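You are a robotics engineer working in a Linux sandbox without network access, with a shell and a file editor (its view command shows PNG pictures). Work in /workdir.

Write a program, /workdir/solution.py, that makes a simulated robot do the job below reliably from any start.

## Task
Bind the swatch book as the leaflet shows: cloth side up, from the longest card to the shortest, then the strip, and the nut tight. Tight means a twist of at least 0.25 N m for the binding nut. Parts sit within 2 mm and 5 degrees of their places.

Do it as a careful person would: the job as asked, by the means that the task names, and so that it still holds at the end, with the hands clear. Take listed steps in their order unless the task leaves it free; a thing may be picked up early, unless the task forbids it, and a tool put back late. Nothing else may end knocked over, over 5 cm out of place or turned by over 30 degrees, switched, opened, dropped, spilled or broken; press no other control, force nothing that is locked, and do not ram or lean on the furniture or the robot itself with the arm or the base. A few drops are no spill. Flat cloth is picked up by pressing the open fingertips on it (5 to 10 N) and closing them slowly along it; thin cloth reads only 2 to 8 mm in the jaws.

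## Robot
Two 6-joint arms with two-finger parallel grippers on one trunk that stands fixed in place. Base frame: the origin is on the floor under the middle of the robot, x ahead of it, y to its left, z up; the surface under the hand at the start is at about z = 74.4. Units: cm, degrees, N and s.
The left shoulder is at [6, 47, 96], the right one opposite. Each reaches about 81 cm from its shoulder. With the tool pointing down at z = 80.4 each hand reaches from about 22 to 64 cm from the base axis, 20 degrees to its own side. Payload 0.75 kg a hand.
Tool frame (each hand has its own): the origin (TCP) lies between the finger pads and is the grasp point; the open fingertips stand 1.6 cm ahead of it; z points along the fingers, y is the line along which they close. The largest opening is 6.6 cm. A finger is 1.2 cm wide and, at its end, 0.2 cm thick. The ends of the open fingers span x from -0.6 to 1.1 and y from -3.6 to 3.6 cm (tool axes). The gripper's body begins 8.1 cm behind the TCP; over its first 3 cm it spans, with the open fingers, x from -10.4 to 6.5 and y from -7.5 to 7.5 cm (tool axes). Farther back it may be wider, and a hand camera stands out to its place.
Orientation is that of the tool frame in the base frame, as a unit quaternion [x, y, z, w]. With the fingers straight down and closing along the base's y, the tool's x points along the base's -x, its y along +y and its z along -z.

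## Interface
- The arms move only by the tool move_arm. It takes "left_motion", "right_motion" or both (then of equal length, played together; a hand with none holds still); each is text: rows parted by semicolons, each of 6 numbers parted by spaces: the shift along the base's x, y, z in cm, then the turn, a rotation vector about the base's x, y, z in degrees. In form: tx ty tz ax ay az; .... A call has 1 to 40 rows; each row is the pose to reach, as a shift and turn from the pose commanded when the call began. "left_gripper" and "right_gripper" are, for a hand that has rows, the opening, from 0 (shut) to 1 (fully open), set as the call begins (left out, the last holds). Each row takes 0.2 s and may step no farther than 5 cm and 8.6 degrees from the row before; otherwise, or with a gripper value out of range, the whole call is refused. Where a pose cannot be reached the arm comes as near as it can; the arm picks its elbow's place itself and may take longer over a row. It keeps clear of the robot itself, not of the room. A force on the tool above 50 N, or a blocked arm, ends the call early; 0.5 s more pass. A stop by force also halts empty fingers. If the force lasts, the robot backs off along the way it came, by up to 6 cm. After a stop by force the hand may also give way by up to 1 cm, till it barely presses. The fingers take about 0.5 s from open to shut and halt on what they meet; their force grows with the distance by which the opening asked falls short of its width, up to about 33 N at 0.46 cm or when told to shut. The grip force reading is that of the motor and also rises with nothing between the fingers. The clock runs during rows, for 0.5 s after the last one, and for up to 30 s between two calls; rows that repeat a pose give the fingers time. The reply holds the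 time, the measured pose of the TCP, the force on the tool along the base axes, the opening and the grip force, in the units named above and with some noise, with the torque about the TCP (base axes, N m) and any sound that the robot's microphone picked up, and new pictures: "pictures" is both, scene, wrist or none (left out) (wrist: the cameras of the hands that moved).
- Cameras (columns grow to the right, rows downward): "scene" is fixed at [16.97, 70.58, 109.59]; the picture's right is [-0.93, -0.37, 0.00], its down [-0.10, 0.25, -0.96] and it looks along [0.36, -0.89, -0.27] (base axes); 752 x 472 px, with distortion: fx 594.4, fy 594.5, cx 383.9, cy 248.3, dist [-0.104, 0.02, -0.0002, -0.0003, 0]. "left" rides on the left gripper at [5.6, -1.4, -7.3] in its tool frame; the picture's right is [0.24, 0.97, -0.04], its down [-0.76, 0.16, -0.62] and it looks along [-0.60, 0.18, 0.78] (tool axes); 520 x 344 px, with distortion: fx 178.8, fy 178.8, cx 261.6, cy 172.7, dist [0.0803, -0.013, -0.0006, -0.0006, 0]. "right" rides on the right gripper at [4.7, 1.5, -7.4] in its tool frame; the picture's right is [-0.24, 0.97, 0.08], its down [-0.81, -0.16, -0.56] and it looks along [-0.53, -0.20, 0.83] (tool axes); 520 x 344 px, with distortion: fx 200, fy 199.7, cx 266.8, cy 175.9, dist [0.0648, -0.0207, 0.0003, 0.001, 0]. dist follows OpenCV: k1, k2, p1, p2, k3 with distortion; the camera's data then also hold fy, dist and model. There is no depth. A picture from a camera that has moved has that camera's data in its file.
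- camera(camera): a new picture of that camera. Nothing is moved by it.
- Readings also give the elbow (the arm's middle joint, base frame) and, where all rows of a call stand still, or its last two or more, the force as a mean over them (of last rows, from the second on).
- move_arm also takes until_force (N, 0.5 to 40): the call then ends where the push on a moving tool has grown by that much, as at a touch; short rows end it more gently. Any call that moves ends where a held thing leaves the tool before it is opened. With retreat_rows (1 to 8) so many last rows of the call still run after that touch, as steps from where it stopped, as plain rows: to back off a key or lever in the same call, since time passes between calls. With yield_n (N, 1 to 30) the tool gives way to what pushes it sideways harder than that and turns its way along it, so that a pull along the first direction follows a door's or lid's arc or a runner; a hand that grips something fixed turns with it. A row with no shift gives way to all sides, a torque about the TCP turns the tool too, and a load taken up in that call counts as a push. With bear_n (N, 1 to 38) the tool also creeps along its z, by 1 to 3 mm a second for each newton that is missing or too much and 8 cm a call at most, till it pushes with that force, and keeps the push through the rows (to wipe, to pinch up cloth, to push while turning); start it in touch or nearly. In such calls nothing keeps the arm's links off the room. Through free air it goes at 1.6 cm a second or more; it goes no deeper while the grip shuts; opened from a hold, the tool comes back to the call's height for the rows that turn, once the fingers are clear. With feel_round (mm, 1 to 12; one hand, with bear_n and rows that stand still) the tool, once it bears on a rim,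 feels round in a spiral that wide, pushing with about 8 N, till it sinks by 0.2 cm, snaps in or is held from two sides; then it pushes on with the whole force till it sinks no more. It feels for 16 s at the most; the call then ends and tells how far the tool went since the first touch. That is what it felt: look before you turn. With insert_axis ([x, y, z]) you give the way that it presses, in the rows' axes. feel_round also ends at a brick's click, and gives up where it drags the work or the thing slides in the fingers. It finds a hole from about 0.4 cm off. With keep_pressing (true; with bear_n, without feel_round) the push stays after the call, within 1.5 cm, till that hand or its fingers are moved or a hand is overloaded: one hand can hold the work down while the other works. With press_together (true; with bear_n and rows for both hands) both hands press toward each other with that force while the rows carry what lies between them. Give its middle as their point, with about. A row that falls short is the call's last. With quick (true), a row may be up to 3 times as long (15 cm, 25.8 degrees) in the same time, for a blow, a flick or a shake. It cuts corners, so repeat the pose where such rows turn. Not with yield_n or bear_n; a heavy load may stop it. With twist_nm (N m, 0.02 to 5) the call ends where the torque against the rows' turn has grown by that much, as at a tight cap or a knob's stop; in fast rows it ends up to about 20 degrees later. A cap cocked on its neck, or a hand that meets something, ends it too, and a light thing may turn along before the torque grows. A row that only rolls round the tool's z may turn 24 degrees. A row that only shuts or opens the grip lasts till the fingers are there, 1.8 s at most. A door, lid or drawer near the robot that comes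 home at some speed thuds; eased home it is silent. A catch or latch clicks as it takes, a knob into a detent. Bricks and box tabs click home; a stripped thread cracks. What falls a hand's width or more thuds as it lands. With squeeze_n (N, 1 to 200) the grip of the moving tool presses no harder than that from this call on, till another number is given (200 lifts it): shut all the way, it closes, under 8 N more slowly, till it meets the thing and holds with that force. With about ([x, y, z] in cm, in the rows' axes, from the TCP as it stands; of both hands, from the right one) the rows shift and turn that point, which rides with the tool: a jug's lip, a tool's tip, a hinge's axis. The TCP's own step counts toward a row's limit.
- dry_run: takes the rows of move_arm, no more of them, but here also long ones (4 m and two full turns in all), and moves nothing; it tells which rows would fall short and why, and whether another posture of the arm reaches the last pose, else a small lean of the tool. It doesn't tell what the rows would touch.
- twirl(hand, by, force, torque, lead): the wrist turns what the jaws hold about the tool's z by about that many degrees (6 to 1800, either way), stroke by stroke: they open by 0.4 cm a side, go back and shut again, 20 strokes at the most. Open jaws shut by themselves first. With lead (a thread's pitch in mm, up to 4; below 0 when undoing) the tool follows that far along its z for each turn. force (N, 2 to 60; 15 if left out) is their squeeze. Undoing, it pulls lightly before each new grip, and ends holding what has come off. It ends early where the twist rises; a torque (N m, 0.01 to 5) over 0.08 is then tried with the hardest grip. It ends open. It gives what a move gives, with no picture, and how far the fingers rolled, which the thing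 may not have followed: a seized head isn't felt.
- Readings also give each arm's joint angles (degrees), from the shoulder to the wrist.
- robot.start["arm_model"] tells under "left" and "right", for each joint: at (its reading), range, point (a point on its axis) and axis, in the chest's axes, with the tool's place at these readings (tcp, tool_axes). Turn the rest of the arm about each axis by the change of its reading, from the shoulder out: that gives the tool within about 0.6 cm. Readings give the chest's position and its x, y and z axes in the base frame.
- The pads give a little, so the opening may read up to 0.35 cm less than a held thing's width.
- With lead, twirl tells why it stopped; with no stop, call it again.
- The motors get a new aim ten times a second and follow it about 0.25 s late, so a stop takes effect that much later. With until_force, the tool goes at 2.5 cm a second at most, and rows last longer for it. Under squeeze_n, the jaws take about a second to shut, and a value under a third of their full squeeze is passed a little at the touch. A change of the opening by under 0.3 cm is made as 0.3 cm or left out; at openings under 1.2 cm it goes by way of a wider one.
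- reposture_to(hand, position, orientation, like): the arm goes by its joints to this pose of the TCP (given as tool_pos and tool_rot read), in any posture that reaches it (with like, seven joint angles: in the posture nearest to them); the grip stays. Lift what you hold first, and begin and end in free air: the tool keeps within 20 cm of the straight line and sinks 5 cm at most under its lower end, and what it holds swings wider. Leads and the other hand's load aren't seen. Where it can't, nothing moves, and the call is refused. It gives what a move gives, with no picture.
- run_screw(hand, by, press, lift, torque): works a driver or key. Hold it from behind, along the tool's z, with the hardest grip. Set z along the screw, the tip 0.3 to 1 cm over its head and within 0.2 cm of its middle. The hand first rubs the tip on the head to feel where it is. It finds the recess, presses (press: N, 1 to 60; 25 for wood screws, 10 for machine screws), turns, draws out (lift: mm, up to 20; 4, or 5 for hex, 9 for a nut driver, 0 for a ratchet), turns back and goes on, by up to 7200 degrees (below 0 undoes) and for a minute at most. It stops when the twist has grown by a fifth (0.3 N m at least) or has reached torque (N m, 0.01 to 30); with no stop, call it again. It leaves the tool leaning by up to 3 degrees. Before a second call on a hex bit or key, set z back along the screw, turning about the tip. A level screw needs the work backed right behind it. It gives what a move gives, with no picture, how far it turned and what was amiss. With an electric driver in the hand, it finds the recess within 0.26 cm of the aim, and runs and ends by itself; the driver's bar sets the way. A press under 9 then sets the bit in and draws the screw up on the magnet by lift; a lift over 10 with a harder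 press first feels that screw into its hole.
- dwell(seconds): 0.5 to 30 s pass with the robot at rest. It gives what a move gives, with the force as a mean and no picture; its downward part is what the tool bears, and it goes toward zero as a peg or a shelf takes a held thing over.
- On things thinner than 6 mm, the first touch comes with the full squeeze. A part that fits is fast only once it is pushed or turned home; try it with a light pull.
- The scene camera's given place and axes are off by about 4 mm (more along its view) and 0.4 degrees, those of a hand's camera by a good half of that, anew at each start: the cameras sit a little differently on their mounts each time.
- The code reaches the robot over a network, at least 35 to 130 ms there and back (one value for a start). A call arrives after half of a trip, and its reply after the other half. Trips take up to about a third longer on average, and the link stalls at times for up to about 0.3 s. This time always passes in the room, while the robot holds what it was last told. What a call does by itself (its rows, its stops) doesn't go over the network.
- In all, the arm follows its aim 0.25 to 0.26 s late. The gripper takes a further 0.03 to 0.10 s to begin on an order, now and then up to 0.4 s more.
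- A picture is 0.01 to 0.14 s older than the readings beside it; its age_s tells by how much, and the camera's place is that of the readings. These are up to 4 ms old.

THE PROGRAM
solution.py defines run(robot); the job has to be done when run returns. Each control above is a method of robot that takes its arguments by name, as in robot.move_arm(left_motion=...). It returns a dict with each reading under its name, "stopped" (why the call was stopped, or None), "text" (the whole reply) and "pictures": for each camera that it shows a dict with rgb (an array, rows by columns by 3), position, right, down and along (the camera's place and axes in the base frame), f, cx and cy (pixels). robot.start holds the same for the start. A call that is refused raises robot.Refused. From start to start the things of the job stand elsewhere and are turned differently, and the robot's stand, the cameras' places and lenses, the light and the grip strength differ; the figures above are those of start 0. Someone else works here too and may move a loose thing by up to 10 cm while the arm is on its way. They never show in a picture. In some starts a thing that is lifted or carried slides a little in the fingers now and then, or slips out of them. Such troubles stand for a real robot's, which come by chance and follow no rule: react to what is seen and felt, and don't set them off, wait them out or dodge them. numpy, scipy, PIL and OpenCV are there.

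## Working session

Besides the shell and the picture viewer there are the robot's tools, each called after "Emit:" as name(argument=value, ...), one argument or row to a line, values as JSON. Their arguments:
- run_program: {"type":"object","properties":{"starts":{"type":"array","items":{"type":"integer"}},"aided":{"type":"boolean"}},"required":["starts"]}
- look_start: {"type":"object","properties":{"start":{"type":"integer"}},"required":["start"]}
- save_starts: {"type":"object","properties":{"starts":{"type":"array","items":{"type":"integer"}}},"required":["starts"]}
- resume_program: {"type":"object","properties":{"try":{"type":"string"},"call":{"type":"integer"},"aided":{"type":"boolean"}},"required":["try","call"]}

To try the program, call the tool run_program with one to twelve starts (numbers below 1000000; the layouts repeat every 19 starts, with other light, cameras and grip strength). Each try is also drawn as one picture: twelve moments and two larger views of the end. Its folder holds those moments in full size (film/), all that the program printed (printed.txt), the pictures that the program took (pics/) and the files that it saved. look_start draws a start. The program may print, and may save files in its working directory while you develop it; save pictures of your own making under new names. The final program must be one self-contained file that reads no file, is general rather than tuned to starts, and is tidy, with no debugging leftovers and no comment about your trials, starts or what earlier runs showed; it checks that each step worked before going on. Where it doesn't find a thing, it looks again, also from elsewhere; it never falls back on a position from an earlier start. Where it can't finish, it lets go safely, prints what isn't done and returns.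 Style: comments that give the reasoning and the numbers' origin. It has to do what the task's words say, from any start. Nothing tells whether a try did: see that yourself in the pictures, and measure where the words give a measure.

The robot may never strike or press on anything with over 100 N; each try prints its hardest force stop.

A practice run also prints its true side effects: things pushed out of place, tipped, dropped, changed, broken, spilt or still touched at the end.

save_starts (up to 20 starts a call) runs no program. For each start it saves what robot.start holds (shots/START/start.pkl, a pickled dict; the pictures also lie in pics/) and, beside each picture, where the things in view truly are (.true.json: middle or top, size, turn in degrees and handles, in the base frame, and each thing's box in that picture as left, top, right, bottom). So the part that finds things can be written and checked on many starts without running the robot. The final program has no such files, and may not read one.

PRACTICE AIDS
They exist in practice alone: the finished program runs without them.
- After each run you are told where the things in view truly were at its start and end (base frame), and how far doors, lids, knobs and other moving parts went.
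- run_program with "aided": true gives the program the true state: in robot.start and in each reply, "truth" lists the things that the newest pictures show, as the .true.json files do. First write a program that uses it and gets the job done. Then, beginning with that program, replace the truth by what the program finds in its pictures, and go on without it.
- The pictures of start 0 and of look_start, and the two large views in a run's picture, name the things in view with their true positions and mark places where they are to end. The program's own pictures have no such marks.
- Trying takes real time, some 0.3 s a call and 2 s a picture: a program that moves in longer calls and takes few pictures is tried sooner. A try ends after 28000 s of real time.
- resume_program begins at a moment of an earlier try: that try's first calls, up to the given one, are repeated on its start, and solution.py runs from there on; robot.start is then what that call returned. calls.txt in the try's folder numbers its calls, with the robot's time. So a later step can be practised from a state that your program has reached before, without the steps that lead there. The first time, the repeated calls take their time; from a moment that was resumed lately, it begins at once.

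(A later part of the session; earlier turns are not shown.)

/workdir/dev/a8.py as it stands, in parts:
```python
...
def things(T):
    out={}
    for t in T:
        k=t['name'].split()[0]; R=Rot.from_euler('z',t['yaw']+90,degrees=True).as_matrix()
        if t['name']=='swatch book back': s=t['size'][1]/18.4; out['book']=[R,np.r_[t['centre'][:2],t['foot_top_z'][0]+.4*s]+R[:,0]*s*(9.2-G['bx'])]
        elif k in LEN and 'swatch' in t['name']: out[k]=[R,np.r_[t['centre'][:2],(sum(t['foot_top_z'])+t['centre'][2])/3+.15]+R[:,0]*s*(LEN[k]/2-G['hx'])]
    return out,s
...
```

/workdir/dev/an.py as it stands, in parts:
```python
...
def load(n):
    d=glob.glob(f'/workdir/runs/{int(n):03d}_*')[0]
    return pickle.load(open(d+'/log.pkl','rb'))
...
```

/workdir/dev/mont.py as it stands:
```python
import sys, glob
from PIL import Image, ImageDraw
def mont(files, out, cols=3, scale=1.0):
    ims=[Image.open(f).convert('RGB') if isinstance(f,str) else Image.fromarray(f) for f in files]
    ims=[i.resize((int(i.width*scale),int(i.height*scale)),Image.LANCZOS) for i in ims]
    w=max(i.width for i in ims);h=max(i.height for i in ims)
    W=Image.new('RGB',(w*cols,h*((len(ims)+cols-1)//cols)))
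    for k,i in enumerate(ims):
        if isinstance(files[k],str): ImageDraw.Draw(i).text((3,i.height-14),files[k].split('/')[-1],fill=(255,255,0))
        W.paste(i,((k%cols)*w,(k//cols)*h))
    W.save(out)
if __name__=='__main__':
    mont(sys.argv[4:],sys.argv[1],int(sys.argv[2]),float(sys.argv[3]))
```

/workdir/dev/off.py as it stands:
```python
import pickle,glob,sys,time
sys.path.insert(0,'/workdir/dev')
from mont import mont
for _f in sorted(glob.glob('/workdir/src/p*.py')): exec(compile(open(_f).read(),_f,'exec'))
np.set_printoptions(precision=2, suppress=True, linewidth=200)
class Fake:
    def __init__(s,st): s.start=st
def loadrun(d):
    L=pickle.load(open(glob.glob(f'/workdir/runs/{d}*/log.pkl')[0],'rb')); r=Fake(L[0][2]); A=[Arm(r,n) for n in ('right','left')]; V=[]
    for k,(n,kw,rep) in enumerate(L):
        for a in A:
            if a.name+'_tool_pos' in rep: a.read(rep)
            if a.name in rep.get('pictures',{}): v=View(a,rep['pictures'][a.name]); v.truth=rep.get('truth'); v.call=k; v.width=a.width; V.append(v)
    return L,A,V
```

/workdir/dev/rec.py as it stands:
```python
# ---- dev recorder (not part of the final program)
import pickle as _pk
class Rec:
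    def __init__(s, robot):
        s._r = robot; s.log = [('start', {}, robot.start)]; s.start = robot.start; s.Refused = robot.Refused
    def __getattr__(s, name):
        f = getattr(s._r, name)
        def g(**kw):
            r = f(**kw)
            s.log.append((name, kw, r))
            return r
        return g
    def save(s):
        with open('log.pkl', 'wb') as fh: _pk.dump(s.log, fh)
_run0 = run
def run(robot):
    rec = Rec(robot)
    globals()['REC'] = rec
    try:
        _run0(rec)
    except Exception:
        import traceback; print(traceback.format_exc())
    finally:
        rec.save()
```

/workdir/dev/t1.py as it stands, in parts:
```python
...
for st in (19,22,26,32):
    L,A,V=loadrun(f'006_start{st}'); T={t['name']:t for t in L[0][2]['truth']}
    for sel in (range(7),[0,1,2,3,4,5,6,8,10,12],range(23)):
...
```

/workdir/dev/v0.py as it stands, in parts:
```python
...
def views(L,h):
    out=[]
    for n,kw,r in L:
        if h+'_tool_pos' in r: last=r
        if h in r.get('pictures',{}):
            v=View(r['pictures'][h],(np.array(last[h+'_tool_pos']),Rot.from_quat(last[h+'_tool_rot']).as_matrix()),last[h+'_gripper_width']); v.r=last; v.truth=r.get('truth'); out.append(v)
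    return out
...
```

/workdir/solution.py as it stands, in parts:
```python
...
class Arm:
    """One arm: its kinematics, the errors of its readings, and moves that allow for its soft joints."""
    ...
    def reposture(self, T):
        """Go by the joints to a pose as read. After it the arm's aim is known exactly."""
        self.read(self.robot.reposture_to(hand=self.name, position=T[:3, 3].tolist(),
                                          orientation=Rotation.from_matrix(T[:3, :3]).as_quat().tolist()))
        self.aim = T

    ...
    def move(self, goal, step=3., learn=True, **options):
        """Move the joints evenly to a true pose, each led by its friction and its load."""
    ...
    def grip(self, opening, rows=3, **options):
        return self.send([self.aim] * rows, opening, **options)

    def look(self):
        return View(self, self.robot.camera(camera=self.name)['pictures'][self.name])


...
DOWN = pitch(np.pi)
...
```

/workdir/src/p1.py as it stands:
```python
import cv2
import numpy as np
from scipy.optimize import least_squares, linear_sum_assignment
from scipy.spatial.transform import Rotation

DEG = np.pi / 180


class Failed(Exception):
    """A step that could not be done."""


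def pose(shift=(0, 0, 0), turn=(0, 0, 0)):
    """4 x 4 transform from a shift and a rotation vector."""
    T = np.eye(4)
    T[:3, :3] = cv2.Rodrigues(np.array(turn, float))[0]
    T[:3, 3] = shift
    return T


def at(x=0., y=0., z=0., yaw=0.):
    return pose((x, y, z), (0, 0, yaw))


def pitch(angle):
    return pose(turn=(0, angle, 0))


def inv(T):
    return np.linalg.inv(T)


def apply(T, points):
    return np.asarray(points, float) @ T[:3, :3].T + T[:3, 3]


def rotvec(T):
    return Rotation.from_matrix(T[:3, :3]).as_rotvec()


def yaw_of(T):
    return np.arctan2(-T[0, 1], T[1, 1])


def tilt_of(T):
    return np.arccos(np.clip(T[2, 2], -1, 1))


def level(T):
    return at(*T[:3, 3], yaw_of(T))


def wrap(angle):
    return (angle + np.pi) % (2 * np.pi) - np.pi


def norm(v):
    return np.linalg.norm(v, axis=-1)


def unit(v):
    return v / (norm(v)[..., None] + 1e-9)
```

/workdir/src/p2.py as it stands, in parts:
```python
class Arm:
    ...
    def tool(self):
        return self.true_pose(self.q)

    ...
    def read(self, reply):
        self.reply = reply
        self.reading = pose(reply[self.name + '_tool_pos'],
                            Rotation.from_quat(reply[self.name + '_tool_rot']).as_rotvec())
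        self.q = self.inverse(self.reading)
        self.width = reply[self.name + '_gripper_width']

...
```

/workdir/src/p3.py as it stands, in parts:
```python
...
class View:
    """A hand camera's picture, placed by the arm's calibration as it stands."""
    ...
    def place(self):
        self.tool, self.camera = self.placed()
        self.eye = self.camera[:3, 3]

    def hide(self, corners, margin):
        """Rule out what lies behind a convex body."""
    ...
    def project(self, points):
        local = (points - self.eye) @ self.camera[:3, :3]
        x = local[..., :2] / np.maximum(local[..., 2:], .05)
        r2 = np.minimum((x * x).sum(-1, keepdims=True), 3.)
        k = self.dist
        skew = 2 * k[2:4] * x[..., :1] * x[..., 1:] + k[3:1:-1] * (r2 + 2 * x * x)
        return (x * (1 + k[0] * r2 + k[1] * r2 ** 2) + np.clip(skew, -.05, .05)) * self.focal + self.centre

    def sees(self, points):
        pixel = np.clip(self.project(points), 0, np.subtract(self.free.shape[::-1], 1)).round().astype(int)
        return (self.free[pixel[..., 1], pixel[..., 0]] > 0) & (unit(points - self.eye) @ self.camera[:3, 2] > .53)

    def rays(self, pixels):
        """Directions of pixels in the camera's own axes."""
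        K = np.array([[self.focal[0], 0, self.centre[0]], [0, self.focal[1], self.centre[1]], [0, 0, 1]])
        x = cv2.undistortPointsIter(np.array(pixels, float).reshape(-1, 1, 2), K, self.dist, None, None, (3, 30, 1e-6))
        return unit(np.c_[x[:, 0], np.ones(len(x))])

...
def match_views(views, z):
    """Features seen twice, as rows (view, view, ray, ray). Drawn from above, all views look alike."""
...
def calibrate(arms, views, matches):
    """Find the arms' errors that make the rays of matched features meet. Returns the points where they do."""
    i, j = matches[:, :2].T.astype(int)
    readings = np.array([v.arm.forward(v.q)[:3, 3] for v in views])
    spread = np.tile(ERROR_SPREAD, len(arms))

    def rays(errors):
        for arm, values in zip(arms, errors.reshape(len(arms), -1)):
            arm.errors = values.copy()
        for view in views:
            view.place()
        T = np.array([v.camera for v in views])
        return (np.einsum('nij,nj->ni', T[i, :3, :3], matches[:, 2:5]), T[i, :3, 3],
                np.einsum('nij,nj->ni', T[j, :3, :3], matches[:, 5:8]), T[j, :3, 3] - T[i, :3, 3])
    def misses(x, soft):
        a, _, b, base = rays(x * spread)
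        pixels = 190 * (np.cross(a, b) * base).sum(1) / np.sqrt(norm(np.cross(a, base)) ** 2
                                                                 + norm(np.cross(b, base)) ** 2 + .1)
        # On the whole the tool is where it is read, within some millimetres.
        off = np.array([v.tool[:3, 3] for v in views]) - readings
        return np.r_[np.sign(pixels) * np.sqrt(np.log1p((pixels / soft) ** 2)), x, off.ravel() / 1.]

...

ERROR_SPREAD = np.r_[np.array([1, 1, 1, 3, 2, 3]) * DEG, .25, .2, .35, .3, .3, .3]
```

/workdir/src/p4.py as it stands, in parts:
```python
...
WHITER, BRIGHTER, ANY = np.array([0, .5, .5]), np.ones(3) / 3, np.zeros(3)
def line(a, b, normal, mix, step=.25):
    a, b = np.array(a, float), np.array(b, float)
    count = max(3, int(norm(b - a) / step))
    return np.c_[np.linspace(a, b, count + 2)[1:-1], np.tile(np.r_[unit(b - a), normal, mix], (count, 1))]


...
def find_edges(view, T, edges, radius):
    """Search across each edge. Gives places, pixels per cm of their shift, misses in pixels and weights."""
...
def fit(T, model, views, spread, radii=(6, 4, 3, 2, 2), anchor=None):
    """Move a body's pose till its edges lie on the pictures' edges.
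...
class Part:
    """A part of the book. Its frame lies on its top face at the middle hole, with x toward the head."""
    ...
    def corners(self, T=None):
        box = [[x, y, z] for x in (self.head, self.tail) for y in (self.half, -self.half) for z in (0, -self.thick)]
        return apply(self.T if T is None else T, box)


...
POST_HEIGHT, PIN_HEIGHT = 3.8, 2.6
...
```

View /workdir/v/a.png

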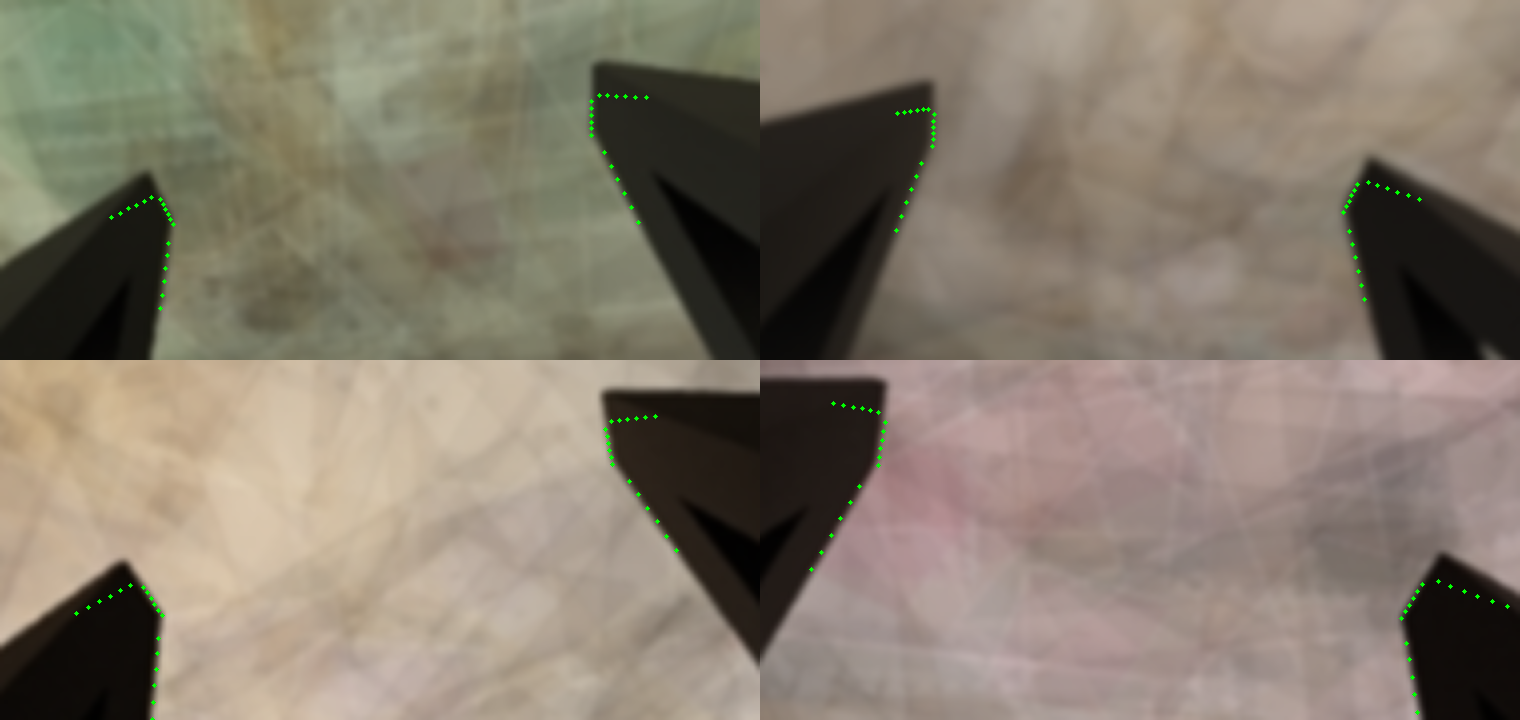

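```bash
cd /workdir; cat > dev/t2.py <<'E'
from off import *
import copy
C=[];cal=pickle.load(open('/tmp/cal.pkl','rb'))
for st in (19,22,26,32):
    L,A,V=loadrun(f'006_start{st}')
    for a,e in zip(A,cal[st]):
        a.errors=e
        U=[v for v in V if v.arm is a and v.width>6][:17]; v=copy.copy(U[0]); v.place(); v.free=v.free*0+1
        v.smooth=np.mean([u.smooth for u in U],0); C.append(v)
p=np.array([3.33,-.7,.4,.9,4.2,3.33,1.7,-.5])
def mdl(p):
    ya,xa,xb,xc,yd,ye,z,xd=p; E=[]
    for s in (1,-1):
        m=np.array([1,s,1])
        for a,b,n in (([xa,ya,z],[xb,ya,z],[0,-1,0]),([xb,ya,z],[xc,ye,0],[0,-1,0]),([xa,ya+.1,z],[xd,yd,0],[-1,0,0])):
            E.append(line(a*m,b*m,n*m,BRIGHTER,norm(np.subtract(a,b))/6.5))
    return np.concatenate(E)
x=np.r_[p,np.zeros(24)]
for r in (8,6,4,3):
    O=[find_edges(v,v.tool@at(*d),mdl(x[:8]),r) for v,d in zip(C,x[8:].reshape(-1,3))]
    def res(x): return np.r_[np.concatenate([o[3]*(o[2]-((apply(v.tool@at(*d),mdl(x[:8])[:,:3])-o[0])*o[1]).sum(1)) for v,o,d in zip(C,O,x[8:].reshape(-1,3))]),x[8:]*2,(x[:8]-p)*.3]
    x=least_squares(res,x,loss='soft_l1',f_scale=.3).x; print(np.round(x[:8],3).tolist(),np.std(res(x)))
print(x[8:].reshape(-1,3)); p=x[:8]
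for v in C:
    e=v.arm.errors[6:9].copy(); v.arm.errors[6:9]=0; v.place()
    T,g,sh,n=fit(v.tool,lambda e:mdl(p),[v],[1,1,1,1e-4,1e-4,1e-4,1e-4],(14,10,6,4,2,2),anchor=v.tool); print(-apply(inv(v.tool),T[:3,3]),e,sh,np.std(find_edges(v,T,mdl(p),3)[2]))
E
cd dev; python3 t2.py
```

```text
[3.348, -0.79, 0.343, 0.062, 3.122, 3.492, 1.632, -0.138] 1.7641793968789459
[3.237, -0.27, 0.223, -0.697, 3.243, 3.434, 1.286, -0.275] 0.9396085090895026
[3.498, -0.674, -0.498, -1.458, 3.516, 3.748, 2.015, -0.857] 0.415518758780155
[3.476, -0.659, -0.484, -1.163, 3.584, 3.677, 1.82, -1.009] 0.3177216555022381
[[ 0.01 -0.05 -0.08]
 [-0.    0.1   0.04]
 [-0.03 -0.08  0.06]
 [ 0.04  0.13  0.08]
 [-0.09 -0.18 -0.01]
 [ 0.01  0.13  0.04]
 [-0.    0.   -0.08]
 [ 0.02  0.04 -0.04]]
[ 0.39 -0.05  0.51] [ 0.33 -0.1  -0.04] 1.0 0.4249155374111301
[ 0.26 -0.12  0.58] [ 0.1  -0.06 -0.5 ] 1.0 0.5025796539181209
[0.11 0.06 0.81] [-0.06  0.    0.  ] 1.0 0.5980446368705532
[ 0.1  -0.04  0.95] [-0.07  0.04 -0.16] 0.9444444444444444 0.7223533158400415
[ 0.21 -0.04  0.82] [ 0.05 -0.21  0.39] 1.0 0.45789383144228923
[-0.07 -0.12  1.17] [-0.26 -0.03 -0.03] 0.9722222222222222 0.6077080546275334
[0.32 0.19 0.52] [ 0.15  0.22 -0.55] 1.0 0.5837863248731204
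[-0.11  0.21  1.29] [-0.21  0.23  0.63] 1.0 0.4911472864712259
```

```bash
cd /workdir; python3 - <<'E'
s=open('dev/t2.py').read()
s=s[:s.index('p=np.array([3.33')]+'''
from scipy.spatial import cKDTree
K=[]
for v in C:
    g=cv2.resize(v.smooth.mean(2),None,fx=6,fy=6,interpolation=cv2.INTER_CUBIC); k=[]
    for s in (1,-1):
        c=(v.project(apply(v.tool,[-.2,3.3*s,1.6]))+.5)*6-.5; c0=c.astype(int)-132; G=g[c0[1]:c0[1]+264,c0[0]:c0[0]+264]
        m=(G<(np.percentile(G,15)+np.percentile(G,70))/2).astype(np.uint8); ct=max(cv2.findContours(m,0,1)[0],key=len)
        P=cv2.approxPolyDP(ct,6,True)[:,0]; P=P[(P.min(1)>4)&(P.max(1)<259)]; P=P[np.argsort(P[:,1])][[0,-1]]
        ct=ct[:,0]; ct=ct[(ct.min(1)>2)&(ct.max(1)<261)]
        k.append(((P+c0+.5)/6-.5,cKDTree((ct+c0+.5)/6-.5)))
    K.append(k)
def segs(p):
    ya,xa,xb,xc,yd,z,xd,yb=p
    return (([xa,ya,z],[xb,yb,z],[0,-1,0]),([xb,yb,z],[xc,yb,0],[0,-1,0]),([xa,ya,z],[xd,yd,.6],[-1,0,0]))
def mdl(p):
    return np.concatenate([line(a*m,b*m,n*m,BRIGHTER,norm(np.subtract(a,b))/6.5) for m in np.array([[1,1,1],[1,-1,1]]) for a,b,n in segs(p)])
p=np.array([3.33,-.8,.3,1,3.9,1.7,-1.1,3.33])
def res(x):
    R=[x[8:]*2,(x[:8]-p)*.3]
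    for v,k,d in zip(C,K,x[8:].reshape(-1,3)):
        T=v.tool@at(*d); uv=v.project(apply(T,mdl(x[:8])[:,:3])).reshape(2,-1,2)
        for s,(P,tr),u in zip((1,-1),k,uv): R+=[.3*(v.project(apply(T,np.array(segs(x[:8])[0][:2])*[1,s,1]))-P).ravel(),tr.query(u)[0]]
    return np.concatenate(R)
x=least_squares(res,np.r_[p,np.zeros(24)],diff_step=None,max_nfev=60).x; print(np.round(x[:8],3).tolist(),np.std(res(x))); print(x[8:].reshape(-1,3)); p=x[:8]
for v in C:
    e=v.arm.errors[6:9].copy(); v.arm.errors[6:9]=0; v.place()
    T,g,sh,n=fit(v.tool,lambda e:mdl(p),[v],[1,1,1,1e-4,1e-4,1e-4,1e-4],(14,10,6,4,2,2),anchor=v.tool); print(-apply(inv(v.tool),T[:3,3]),e,sh,np.std(find_edges(v,T,mdl(p),3)[2]))
'''
open('dev/t2.py','w').write(s)
E
cd dev; python3 t2.py
```

```text
[2.906, 1.305, 0.44, 1.555, 3.03, 0.177, 0.256, 2.876] 0.30608269000807703
[[ 0.14  0.1   0.18]
 [ 0.08 -0.18  0.23]
 [-0.01  0.11  0.26]
 [-0.06 -0.17  0.4 ]
 [ 0.    0.06  0.34]
 [-0.   -0.12  0.25]
 [-0.01  0.23  0.04]
 [-0.03 -0.18  0.3 ]]
[ 0.24 -0.19 -0.24] [ 0.33 -0.1  -0.04] 0.8333333333333334 1.0849875903861415
[ 0.46  0.13 -0.72] [ 0.1  -0.06 -0.5 ] 0.5555555555555556 1.3758388889506379
[ 0.22 -0.11 -0.29] [-0.06  0.    0.  ] 0.7222222222222222 1.087357811137087
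[ 0.36  0.22 -0.58] [-0.07  0.04 -0.16] 0.5729472548873336 1.4730599035002505
[ 0.28 -0.27  0.02] [ 0.05 -0.21  0.39] 0.8055555555555556 1.0384112018931182
[ 0.15  0.1  -0.31] [-0.26 -0.03 -0.03] 0.5833333333333334 1.387107499815443
[ 0.49 -0.02 -0.61] [ 0.15  0.22 -0.55] 0.6677416106800974 1.3285385751513883
[0.11 0.42 0.29] [-0.21  0.23  0.63] 0.6944444444444444 1.324102653721197
```

```bash
cd /workdir; sed -i 's/\[xd,yd,.6\],\[-1,0,0\]/[xd,yd,.6],[1,0,0]/; s/^p=np.array(\[3.33.*/p=np.array([3.33,.75,-.3,-.7,3.9,1.6,1.,3.33])/' dev/t2.py; cd dev; python3 t2.py
```

```text
[3.308, 0.791, -0.194, -0.465, 3.115, 1.573, 1.229, 3.322] 0.21650626131114703
[[ 0.08 -0.   -0.04]
 [ 0.02  0.    0.01]
 [-0.03 -0.02  0.01]
 [-0.    0.02  0.09]
 [-0.02 -0.09  0.05]
 [-0.01  0.04 -0.02]
 [-0.02  0.08 -0.15]
 [-0.   -0.03 -0.04]]
[ 0.23 -0.1  -0.02] [ 0.33 -0.1  -0.04] 0.9722222222222222 0.3694032970586365
[ 0.06 -0.06 -0.51] [ 0.1  -0.06 -0.5 ] 1.0 0.23586577330682315
[-0.05  0.02 -0.01] [-0.06  0.    0.  ] 0.8333333333333334 0.6928648216104986
[-0.08  0.02 -0.27] [-0.07  0.04 -0.16] 0.8333333333333334 0.9022107613926962
[ 0.08 -0.11  0.32] [ 0.05 -0.21  0.39] 0.8333333333333334 0.9340418229922031
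[-0.25 -0.08 -0.03] [-0.26 -0.03 -0.03] 0.8333333333333334 1.33834505754871
[ 0.17  0.14 -0.39] [ 0.15  0.22 -0.55] 1.0 0.2710021340185402
[-0.21  0.27  0.65] [-0.21  0.23  0.63] 0.8333333333333334 0.6465533690986628
```

```bash
cd /workdir; python3 - <<'E'
s=open('dev/t2.py').read()
s=s[:s.index('from scipy.spatial import cK')]+'''
def mdl(xd,yd):
    return np.concatenate([line(a*m,b*m,n*m,BRIGHTER,.15) for m in np.array([[1,1,1],[1,-1,1]]) for a,b,n in (([.79,3.31,1.58],[-.2,3.32,1.58],[0,-1,0]),([-.2,3.32,1.58],[-.47,3.32,0],[0,-1,0]),([.79,3.31,1.58],[xd,yd,.6],[1,0,1]))])
for xd,yd in ((1.23,3.12),(1.15,3.3),(1.1,3.6),(1.,3.9)):
  print(xd,yd)
  for v in C:
    v.arm.errors[6:9]=0; v.place()
    T,g,sh,n=fit(v.tool,lambda e:mdl(xd,yd),[v],[1,1,1,1e-4,1e-4,1e-4,1e-4],(14,10,6,4,2,2),anchor=v.tool); r=find_edges(v,T,mdl(xd,yd),3)[2]; print(-apply(inv(v.tool),T[:3,3]),'%.2f %.2f'%(sh,np.std(r)),r[[len(r)//2-1,-1]])
'''
open('dev/t2b.py','w').write(s)
E
cd dev; python3 t2b.py
```

```text
1.23 3.12
[ 0.23 -0.1  -0.02] 0.98 0.38 [ 1.44 -0.13]
[ 0.06 -0.06 -0.51] 1.00 0.23 [-0.29 -0.2 ]
[-0.05  0.01 -0.01] 0.85 0.60 [ 1.56 -0.22]
[-0.08  0.02 -0.25] 0.85 1.22 [-0.69  3.14]
[ 0.07 -0.12  0.32] 0.85 0.65 [2.04 0.04]
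[-0.27 -0.07  0.  ] 0.85 0.57 [-0.52  1.7 ]
[ 0.17  0.14 -0.39] 1.00 0.27 [-0.04 -0.37]
[-0.22  0.27  0.66] 0.85 0.58 [-0.86  1.44]
1.15 3.3
[ 0.23 -0.1  -0.03] 0.95 0.34 [ 1.14 -0.05]
[ 0.04 -0.06 -0.53] 0.91 0.47 [-0.31  1.38]
[-0.05  0.01 -0.04] 0.93 0.51 [ 1.38 -0.28]
[-0.1   0.02 -0.28] 1.00 0.36 [-0.49  0.58]
[ 0.06 -0.11  0.3 ] 1.00 0.32 [0.85 0.13]
[-0.28 -0.07 -0.05] 0.98 0.44 [-0.29  1.19]
[ 0.14  0.14 -0.43] 1.00 0.40 [ 0.95 -0.43]
[-0.22  0.27  0.64] 0.93 0.47 [-0.61  1.18]
1.1 3.6
[ 0.24 -0.1  -0.02] 1.00 0.25 [ 0.17 -0.42]
[ 0.04 -0.06 -0.53] 1.00 0.30 [-0.66  0.2 ]
[-0.05  0.02 -0.04] 1.00 0.41 [ 0.22 -0.65]
[-0.1   0.02 -0.28] 1.00 0.34 [-0.43 -0.36]
[ 0.08 -0.11  0.31] 1.00 0.24 [ 0.01 -0.2 ]
[-0.27 -0.07 -0.04] 1.00 0.37 [-0.73  0.2 ]
[ 0.14  0.14 -0.42] 1.00 0.35 [ 0.12 -0.75]
[-0.22  0.27  0.64] 1.00 0.40 [-0.94  0.28]
1.0 3.9
[ 0.25 -0.1  -0.02] 1.00 0.24 [-0.38 -0.52]
[ 0.05 -0.06 -0.53] 1.00 0.27 [-0.44 -0.25]
[-0.05  0.02 -0.03] 1.00 0.39 [ 0.06 -0.53]
[-0.11  0.02 -0.28] 1.00 0.38 [ 0.06 -0.77]
[ 0.09 -0.11  0.32] 1.00 0.27 [-0.62 -0.11]
[-0.27 -0.08 -0.04] 1.00 0.35 [-0.37 -0.41]
[ 0.14  0.14 -0.43] 1.00 0.34 [-0.35 -0.32]
[-0.22  0.27  0.64] 1.00 0.33 [-0.49 -0.14]
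```

```bash
cd /workdir; python3 - <<'E'
s=open('src/p3.py').read()
s=s.replace("""    spread = np.tile(ERROR_SPREAD, len(arms))
""","""    spread, first = np.tile(ERROR_SPREAD, len(arms)), np.concatenate([arm.errors for arm in arms])
""").replace("rays(x * spread)","rays(first + x * spread)").replace(".25, .2, .35, .3, .3, .3]",".03, .03, .03, .3, .3, .3]")
open('src/p3.py','w').write(s)
E
cat >> src/p4.py <<'E'


def find_fingers(arm, views):
    """Find how the camera truly sits in the hand: in the mean of many pictures only the open fingers stay sharp."""
    outline = (([.79, 3.31, 1.58], [-.2, 3.32, 1.58], [0, -1, 0]), ([-.2, 3.32, 1.58], [-.47, 3.32, 0], [0, -1, 0]),
               ([.79, 3.31, 1.58], [1, 3.9, .6], [1, 0, 1]))
    edges = np.concatenate([line(a * m, b * m, n * m, BRIGHTER, .15)
                            for m in np.array([[1, 1, 1], [1, -1, 1]]) for a, b, n in outline])
    mean = copy.copy(views[0])
    mean.smooth, mean.free = np.mean([v.smooth for v in views], 0), np.ones_like(mean.free)
    T, _, share, _ = fit(mean.tool, lambda eye: edges.copy(), [mean], [1, 1, 1] + [1e-5] * 4,
                         (14, 10, 6, 4, 2, 2), mean.tool)
    arm.errors[6:9] -= apply(inv(mean.tool), T[:3, 3])
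    return share
E
sed -i '1i import copy\n' src/p1.py
cat > dev/dbg.py <<'E'
np.set_printoptions(precision=2, suppress=True, linewidth=200)
_N=[0]
def snap(tag,view,parts=(),S=2):
    im=cv2.resize(view.rgb,None,fx=S,fy=S,interpolation=cv2.INTER_CUBIC)
    for p in parts:
        X=apply(p.T,p.edges(apply(inv(p.T),view.eye))[:,:3]); uv=view.project(X)
        for u,ok in zip(((uv+.5)*S).astype(int),view.sees(X)):
            if 0<=u[0]<im.shape[1] and 0<=u[1]<im.shape[0]: im[u[1],u[0]]=(0,255,0) if ok else (255,0,255)
    _N[0]+=1; cv2.putText(im,'%d %s'%(_N[0],tag),(5,im.shape[0]-10),0,.9,(255,255,0),2); cv2.imwrite('d%03d.jpg'%_N[0],im[...,::-1],[1,93])
def six(T): return np.r_[T[:3,3],rotvec(T)/DEG]
def truth_parts(T):
    out={}; LEN=dict(green=16.5,cream=14.5,red=12.5,grey=10.5,purple=8.5,black=6.5)
    s=[t['size'][1]/18.4 for t in T if t['name']=='swatch book back'][0]
    for t in T:
        k=t['name'].split()[0]; c=t['centre']; M=at(*c,(t['yaw']+90)*DEG)
        if t['name']=='swatch book back': out['back']=Part('back','back',s,M@at(s*7.3,0,-1.7*s),18.4)
        elif k in LEN and 'swatch' in t['name']: out[k]=Part(k,'card',s,M@at(s*(LEN[k]/2-1.3),0,.15),LEN[k])
        elif t['name']=='binding strip': out['strip']=Part('strip','strip',s,M@at(0,0,.4*s),2.6)
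        elif t['name']=='binding nut': out['nut']=Part('nut','nut',s,M@at(0,0,.7*s),2.5)
    return out
def tell(robot,*names):
    for n,kw,r in robot.log[::-1]:
        if r.get('truth'):
            print('   truth',[(t['name'][:11],t['centre'],t['yaw'],t['tilt']) for t in r['truth'] if any(k in t['name'] for k in names)]); return
E
cat > dev/e7.py <<'E'
FLIP=pose(turn=(np.pi,0,0))
SURVEY=((26,36,96,0,0),(40,38,96,0,0),(49,26,96,0,12),(46,10,95,-15,15),(36,0,94,0,0),(24,10,94,0,0),(38,14,88,60,15),(36,18,88,-80,-15),(40,20,89,-160,0))
def run(robot):
    A=[Arm(robot,n) for n in ('right','left')]; V=[View(a,robot.start['pictures'][a.name]) for a in A]
    park=lambda a:at(24,34*a.side,96)@DOWN
    for a in A: a.reposture(park(a))
    for a in A:
        for x,y,z,yaw,lean in SURVEY:
            a.move(at(x,y*a.side,z,yaw*a.side*DEG)@pitch(-lean*DEG)@DOWN); V.append(a.look())
        a.move(park(a)); print(find_fingers(a,[v for v in V if v.arm is a]))
    P=calibrate(A,V,match_views(V,76)); print(len(P),np.median(P[:,2]),*[np.r_[a.errors[:6]/DEG,a.errors[6:]] for a in A])
    parts=truth_parts(robot.start['truth']); back=parts['back']; s=back.scale
    for p in parts.values():
        T,g,sh,n=fit(p.T,p.edges,V,[1,1,.5,.01,.01,.1,.03]); print(p.name,six(inv(p.T)@T),'%.3f %.2f %d'%(g,sh,n)); p.T=level(T)
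    def track(p,v,tag,radii=(8,5,3,2,2)):
        T,g,sh,n=fit(p.T,p.edges,[v],[.5,.5,.15,.004,.004,.05,1e-5],radii); print(' ',tag,p.name,six(inv(p.T)@T),'%.2f %d'%(sh,n)); p.T=level(T)
    def inhand(a,p,v,H):
        T,g,sh,n=fit(v.tool@H,p.edges,[v],[.3,.1,.2,.02,.1,.03,1e-5],anchor=v.tool@at(.3,0,1.05)); p.T=T; H2=inv(v.tool)@T; print('  hand',six(inv(H)@H2),six(H2@FLIP),'%.2f %d'%(sh,n)); v.hide(p.corners(),4); return H2
    height=0
    for k,sq in (('green',10),('cream',20),('red',200),('grey',6),('purple',10),('black',10),('strip',15),('nut',15)):
        p=parts[k]; a=A[int(p.T[1,3]>0)]; print(k)
        d=1.8 if p.kind=='card' else 0
        if k=='strip' and p.T[0,0]>0: p.T=p.T@at(yaw=np.pi)
        if k=='nut': p.T=at(*p.T[:3,3],np.pi*1.5)
        G=at(-d,0,-p.thick/2)@FLIP@at(-.3*(k!='nut'),0,{'card':-1.05,'strip':-1.35,'nut':-1.45}[p.kind])
        a.move(at(z=7)@p.T@G,opening=6.6)
        for h in (3,1.2):
            a.move(at(z=h)@p.T@G); v=a.look(); track(p,v,'hover')
        snap(k+' hover',v,[p])
        for i in range(3): a.move(p.T@G,step=1)
        v=a.look(); track(p,v,'low'); print('  err',six(inv(p.T@G)@a.tool)); a.move(p.T@G)
        a.grip(0,6,squeeze_n=sq); print('  width',a.width,a.reply[a.name+'_finger_force'],2*p.half)
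        a.move(at(z=6)@p.T@G); v=a.look(); H=inhand(a,p,v,inv(G)); snap(k+' lifted',v,[p]); tell(robot,k)
        top=POST_HEIGHT*s+p.thick
        for x,z in ((-4,1.5),(-2.5,.8),(0,.8),(0,.4)):
            a.move(back.T@at(x,0,top+z)@inv(H)); v=a.look(); H=inhand(a,p,v,H); track(back,v,'book')
            if z<1 : snap(k+' over',v,[p,back])
        for z in (.2,.2,.05,-.1,-.25,-.4,-.6,-.9):
            a.move(back.T@at(0,0,top+z)@inv(H)); print('   ',z,six(inv(back.T@at(0,0,top))@a.tool@H),a.reply[a.name+'_force'])
        v=a.look(); H=inhand(a,p,v,H); track(back,v,'book'); snap(k+' on',v,[p,back]); tell(robot,k,'back')
        if k=='nut': break
        for z in np.linspace(top-1.2,height+p.thick+(.45 if p.kind=='card' else .05),5): a.move(back.T@at(0,0,z)@inv(H))
        v=a.look(); H=inhand(a,p,v,H); a.grip(6.6); a.move(at(z=5)@a.tool); v=a.look(); track(back,v,'book'); height+=p.thick; p.T=back.T@at(z=height); track(p,v,'seated'); snap(k+' done',v,[p,back]); tell(robot,k,'back')
        a.move(at(z=4)@a.tool); a.move(park(a))
    for i in range(3):
        r=robot.twirl(hand=a.name,by=720,lead=1,torque=.35); print(r['text']); a.read(r); snap('twirl',a.look()); tell(robot,'nut','back')
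E
cat > dev/mk.sh <<'E'
cd /workdir; cat src/p*.py dev/dbg.py "$@" dev/rec.py > solution.py
E
sh dev/mk.sh dev/e7.py
```

```text
(no output)
```

Emit:
run_program(
  starts=[13],
  aided=true,
)

```text
start 13: the program ran to its end; ended at 192 s after 162 calls; force stops 0; side effects: the hand isn't clear of swatch red; picture: runs/010_start13/film.png
truly, at the start (base frame, cm): swatch book back middle [41.9, -0.2, 76.6], turned 111.0 degrees; green satin swatch middle [53.2, 24.8, 76.3], turned 84.0 degrees; cream cotton swatch middle [43.5, -16.0, 76.3], turned 126.0 degrees; red satin swatch middle [55.2, 14.5, 76.3], turned 85.0 degrees; grey wool swatch middle [39.0, 15.9, 76.3], turned 92.0 degrees; purple lining swatch middle [57.3, -7.4, 76.3], turned 116.0 degrees; black crepe swatch middle [36.8, 25.4, 76.3], turned 102.0 degrees; binding strip middle [59.2, -17.6, 76.6], turned -147.0 degrees; binding nut middle [31.4, -16.5, 75.3], turned -176.0 degrees; card rest middle [47.5, 19.8, 75.4], turned -94.0 degrees; nozzle slider middle [34.7, 41.4, 76.0], turned -84.0 degrees; card rest middle [51.7, -16.4, 75.4], turned -60.0 degrees; jar lid middle [46.9, 44.7, 75.9], turned -44.0 degrees
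truly, at the end (base frame, cm): swatch book back middle [42.8, -1.5, 76.6], turned 112.0 degrees; green satin swatch middle [42.6, -1.7, 75.3], turned 111.0 degrees; cream cotton swatch middle [41.6, -2.0, 75.5], turned 112.0 degrees; red satin swatch middle [41.5, -2.7, 77.3], turned 114.0 degrees; grey wool swatch middle [39.0, 15.9, 76.3], turned 92.0 degrees; purple lining swatch middle [57.3, -7.4, 76.3], turned 116.0 degrees; black crepe swatch middle [36.8, 25.4, 76.3], turned 102.0 degrees; binding strip middle [59.2, -17.6, 76.6], turned -147.0 degrees; binding nut middle [31.4, -16.5, 75.3], turned -176.0 degrees; card rest middle [51.7, -16.4, 75.4], turned -60.0 degrees; card rest middle [47.5, 19.8, 75.4], turned -94.0 degrees; orange tray middle [43.0, -40.1, 75.9], turned -92.0 degrees; leaflet middle [80.1, -0.9, 87.7], turned -88.0 degrees
', [55.2, 14.4, 82.2], 86.0, 0)]
  hand [-0.04  0.01  0.06  0.36 -1.76 -0.88] [ 2.17 -0.05  0.82 -0.06  2.28  0.22] 0.65 141
  book back [ 0.    0.12  0.07 -0.    0.   -0.07] 1.00 32
  hand [ 0.03 -0.08 -0.01 -0.02  0.02 -0.06] [ 2.2   0.03  0.83 -0.09  2.25  0.28] 0.71 157
  book back [ 0.   -0.01  0.04 -0.   -0.    0.18] 1.00 43
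  hand [ 0.   -0.02 -0.07 -0.01 -0.08 -0.09] [ 2.21  0.05  0.89 -0.1   2.33  0.37] 0.64 142
  book back [ 0.02 -0.01 -0.01  0.    0.    0.  ] 1.00 31
  hand [-0.02  0.02  0.05 -0.01 -0.12  0.2 ] [ 2.19  0.03  0.85 -0.11  2.45  0.17] 0.70 157
  book back [-0.02 -0.01 -0.02  0.    0.   -0.09] 1.00 36
    0.2 [-0.12  0.09  0.17  0.03 -0.02  0.1 ] [13.1, -20.0, -4.4]
    0.2 [-0.11  0.04  0.21  0.15 -0.05  0.1 ] [13.0, -19.3, -2.5]
    0.05 [-0.05  0.01 -0.13  0.01 -0.14  0.1 ] [0.8, -0.9, 2.5]
    -0.1 [-0.02 -0.17 -0.24 -0.46 -0.16  0.11] [0.1, 2.7, -4.2]
    -0.25 [ 0.01  0.08  0.12  0.05  0.09 -0.01] [-8.4, 14.9, 0.3]
    -0.4 [ 0.03  0.24 -0.05  0.53  0.12  0.  ] [7.6, -13.6, 8.1]
    -0.6 [ 0.03  0.28 -0.05  0.64  0.1  -0.  ] [6.3, -12.8, 8.7]
    -0.9 [ 0.04  0.28 -0.04  1.11  0.11 -0.15] [5.1, -9.3, 11.3]
  hand [ 0.    0.02  0.03  0.11 -0.16  0.02] [ 2.19  0.01  0.82 -0.    2.61  0.15] 0.68 152
  book back [-0.02  0.08 -0.02  0.    0.   -0.37] 1.00 33
   truth [('swatch book', [42.4, -0.9, 76.6], 112.0, 0), ('red satin s', [40.4, -1.9, 78.7], 112.0, 1)]
  hand [ 0.03  0.    0.24  0.16 -5.65 -0.11] [2.21 0.01 0.58 0.15 8.26 0.25] 0.65 144
Traceback (most recent call last):
  File "solution.py", line 574, in run
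    _run0(rec)
    ~~~~~^^^^^
  File "solution.py", line 551, in run
    v=a.look(); H=inhand(a,p,v,H); a.grip(6.6); a.move(at(z=5)@a.tool); v=a.look(); track(back,v,'book'); height+=p.thick; p.T=back.T@at(z=height); track(p,v,'seated'); snap(k+' done',v,[p,back]); tell(robot,k,'back')
                                                ~~~~~~^^^^^^^^^^^^^^^^
  File "solution.py", line 171, in move
    if not self.send(aims[i:i + 20], **options):
           ~~~~~~~~~^^^^^^^^^^^^^^^^^^^^^^^^^^^
  File "solution.py", line 149, in send
    self.read(self.robot.move_arm(**options))
              ~~~~~~~~~~~~~~~~~~~^^^^^^^^^^^
  File "solution.py", line 563, in g
    r = f(**kw)
Refused: row 1 steps farther than a row can; nothing moved
```

```bash
cd /workdir; head -n 75 runs/010_start13/printed.txt | cut -c1-150; cat > dev/m.py <<'E'
import sys,glob,cv2
from mont import mont
d=glob.glob(f'/workdir/runs/{sys.argv[1]}*')[0]; N=sys.argv[2:]
ims=[cv2.imread(f'{d}/d{int(n):03d}.jpg')[...,::-1] for n in N]
k=1 if len(N)==1 else .75 if len(N)<=4 else .5
mont([cv2.resize(i,None,fx=k,fy=k,interpolation=cv2.INTER_AREA) for i in ims],'/workdir/v/a.png',1 if k==1 else 2 if k==.75 else 3)
E
python3 dev/m.py 010 1 3 5 7
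```

```text
1.0
0.9565217391304348
635 76.410964420327 [-0.44  0.18  0.01  1.56  0.83  3.   -0.03 -0.11 -0.12  0.12 -0.06  0.12] [ 0.12  0.14 -0.09  0.16  1.35 -0.48 -0.19  0.18  0.13  
back [ 0.12 -0.17  0.08 -0.01 -0.09  0.58] 0.000 0.99 1373
green [ 0.36 -0.06  0.02 -0.41 -0.61  0.23] 0.011 0.79 1874
cream [ 0.1  -0.22 -0.07  0.84 -0.5  -0.29] 0.008 0.58 1533
red [ 0.26 -0.07 -0.04 -0.35 -0.27  0.26] 0.015 0.72 1628
grey [ 0.31 -0.03  0.03 -0.22 -0.44  0.45] 0.012 0.78 1860
purple [ 0.13 -0.19 -0.09  0.46 -0.84  0.19] 0.023 0.75 1165
black [ 0.28 -0.13  0.07 -0.7  -0.26 -0.05] 0.012 0.82 920
strip [-0.2   0.01 -0.16  0.08  0.28  0.5 ] -0.010 0.93 535
nut [-0.1  -0.16 -0.09 -0.05 -0.04 -0.  ] -0.069 0.76 307
green
  hover green [-0.04  0.01  0.06 -0.02  0.02 -0.13] 0.86 290
  hover green [ 0.03  0.01 -0.02 -0.    0.02 -0.02] 0.84 284
  low green [ 0.03 -0.02  0.01 -0.01  0.04 -0.02] 0.81 269
  err [ 0.02 -0.01  0.1  -0.1   0.2  -0.02]
  width 5.19 9.2 5.204347826086957
  hand [ 0.01  0.01  0.09 -0.28  0.21 -0.07] [ 2.11 -0.01  0.82 -0.28 -0.21  0.07] 0.65 191
   truth [('green satin', [53.1, 24.9, 82.3], 84.0, 0)]
  hand [-0.03 -0.05 -0.04  0.12  0.06 -0.07] [ 2.08  0.04  0.86 -0.16 -0.27  0.13] 0.78 227
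  book back [ 0.    0.05  0.02 -0.   -0.   -0.08] 1.00 34
  hand [ 0.07  0.02 -0.05  0.02  0.18  0.09] [ 2.15  0.02  0.91 -0.13 -0.45  0.05] 0.76 222
  book back [-0.03  0.01  0.01 -0.   -0.    0.14] 1.00 51
  hand [-0.03  0.    0.    0.01  0.17 -0.05] [ 2.12  0.02  0.91 -0.12 -0.62  0.1 ] 0.73 213
  book back [ 0.01  0.03  0.   -0.   -0.   -0.06] 1.00 31
  hand [-0.02  0.05  0.01  0.04 -0.08 -0.01] [ 2.1  -0.03  0.9  -0.08 -0.54  0.11] 0.74 215
  book back [ 0.    0.02  0.01 -0.   -0.   -0.03] 1.00 35
    0.2 [-0.04 -0.16  0.13 -0.24  0.17 -0.12] [3.7, -3.3, 3.4]
    0.2 [ 0.01 -0.    0.2  -0.02  0.13  0.11] [-5.6, 8.2, 1.2]
    0.05 [0.02 0.06 0.07 0.32 0.07 0.11] [-1.9, 1.9, 1.4]
    -0.1 [ 0.04  0.05  0.07  0.3  -0.05  0.11] [-6.6, 9.4, 1.9]
    -0.25 [-0.02  0.05 -0.2   0.23  0.2  -0.12] [-9.1, 14.1, 2.0]
    -0.4 [-0.    0.01 -0.52 -0.15  0.04 -0.01] [-11.3, 17.3, 2.3]
    -0.6 [ 0.11 -0.04 -0.73 -0.31 -0.16  0.1 ] [10.7, -17.1, -3.9]
    -0.9 [-0.   -0.1  -0.83 -0.26  0.06 -0.01] [-3.1, 3.3, -1.3]
  hand [-0.01 -0.06  0.01 -0.05 -0.13  0.08] [ 2.09  0.03  0.89 -0.13 -0.41  0.03] 0.74 214
  book back [-0.02 -0.1  -0.   -0.   -0.   -0.13] 1.00 35
   truth [('swatch book', [41.9, -0.1, 76.6], 111.0, 0), ('green satin', [41.6, -0.1, 77.9], 112.0, 0)]
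  hand [-0.02  0.05 -0.01  0.25 -0.5  -0.01] [ 2.07 -0.02  0.9   0.12  0.09  0.04] 0.86 251
  book back [-0.07  0.18 -0.01 -0.01 -0.06  0.48] 1.00 200
  seated green [ 0.04  0.05  0.09 -0.02 -0.07 -0.45] 0.98 332
   truth [('swatch book', [42.0, -0.2, 76.6], 112.0, 0), ('green satin', [41.7, -0.4, 75.3], 111.0, 0)]
cream
  hover cream [ 0.02 -0.03  0.08  0.02 -0.13  0.02] 0.70 216
  hover cream [ 0.   -0.01  0.    0.01 -0.2  -0.02] 0.72 220
  low cream [ 0.    0.01  0.01  0.01 -0.24 -0.01] 0.64 194
  err [ 0.07 -0.    0.1   0.    0.24 -0.07]
  width 5.13 19.1 5.204347826086957
  hand [ 0.08 -0.01  0.11  0.26 -0.94  0.24] [ 2.18  0.01  0.8   0.26  0.94 -0.24] 0.50 124
   truth [('cream cotto', [43.2, -16.2, 82.4], 126.0, 0)]
  hand [ 0.03 -0.05 -0.09 -0.39  0.35  0.05] [ 2.22  0.05  0.89 -0.14  0.59 -0.29] 0.63 147
  book back [-0.   -0.13 -0.04 -0.   -0.01 -0.12] 1.00 22
  hand [ 0.02  0.04 -0.08 -0.13 -0.12  0.05] [ 2.24  0.01  0.97 -0.27  0.71 -0.34] 0.69 167
  book back [-0.    0.01 -0.03 -0.   -0.    0.11] 1.00 31
  hand [-0.01  0.    0.02  0.08  0.06  0.01] [ 2.23  0.01  0.95 -0.19  0.64 -0.35] 0.63 153
  book back [ 0.01  0.02  0.01  0.   -0.    0.09] 1.00 35
  hand [-0.04 -0.05  0.04 -0.11  0.04 -0.12] [ 2.19  0.06  0.91 -0.3   0.6  -0.22] 0.67 158
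  book back [-0.01 -0.01  0.01  0.   -0.   -0.09] 1.00 37
    0.2 [-0.08  0.08  0.2   0.12 -0.11  0.11] [9.3, 13.0, -3.6]
    0.2 [-0.06  0.08  0.16  0.12 -0.11  0.11] [9.5, 11.7, -3.6]
    0.05 [ 0.05  0.15 -0.06  0.12 -0.11  0.09] [9.3, 12.9, -2.3]
    -0.1 [-0.03  0.08 -0.07 -0.06  0.16  0.09] [-5.1, -8.3, 2.8]
    -0.25 [-0.03 -0.02 -0.09 -0.31  0.08 -0.24] [-8.3, -13.4, 1.5]
    -0.4 [-0.05 -0.11 -0.25 -0.06  0.15  0.09] [-7.8, -12.8, 2.5]
    -0.6 [-0.09 -0.05 -0.49 -0.19  0.06 -0.03] [0.5, 2.4, 3.6]
    -0.9 [-0.01  0.02 -0.88 -0.19  0.07 -0.27] [2.6, 3.3, 3.8]
  hand [ 0.04  0.04 -0.01  0.07 -0.2   0.13] [ 2.23  0.03  0.91 -0.23  0.8  -0.36] 0.70 167
  book back [-0.09  0.   -0.01  0.   -0.    0.33] 1.00 48
   truth [('swatch book', [42.1, -0.1, 76.6], 112.0, 0), ('cream cotto', [40.9, -0.7, 77.9], 112.0, 0)]
  hand [-0.07 -0.01 -0.01  0.1  -0.01 -0.07] [ 2.17  0.03  0.93 -0.12  0.81 -0.28] 0.75 182
  book back [ 0.05  0.75 -0.02  0.02 -0.05 -0.02] 1.00 200
  seated cream [ 0.07 -0.06  0.08  0.04 -0.12 -0.51] 0.73 225
   truth [('swatch book', [42.3, -0.8, 76.6], 112.0, 0), ('cream cotto', [41.1, -1.3, 75.5], 112.0, 0)]
red
```

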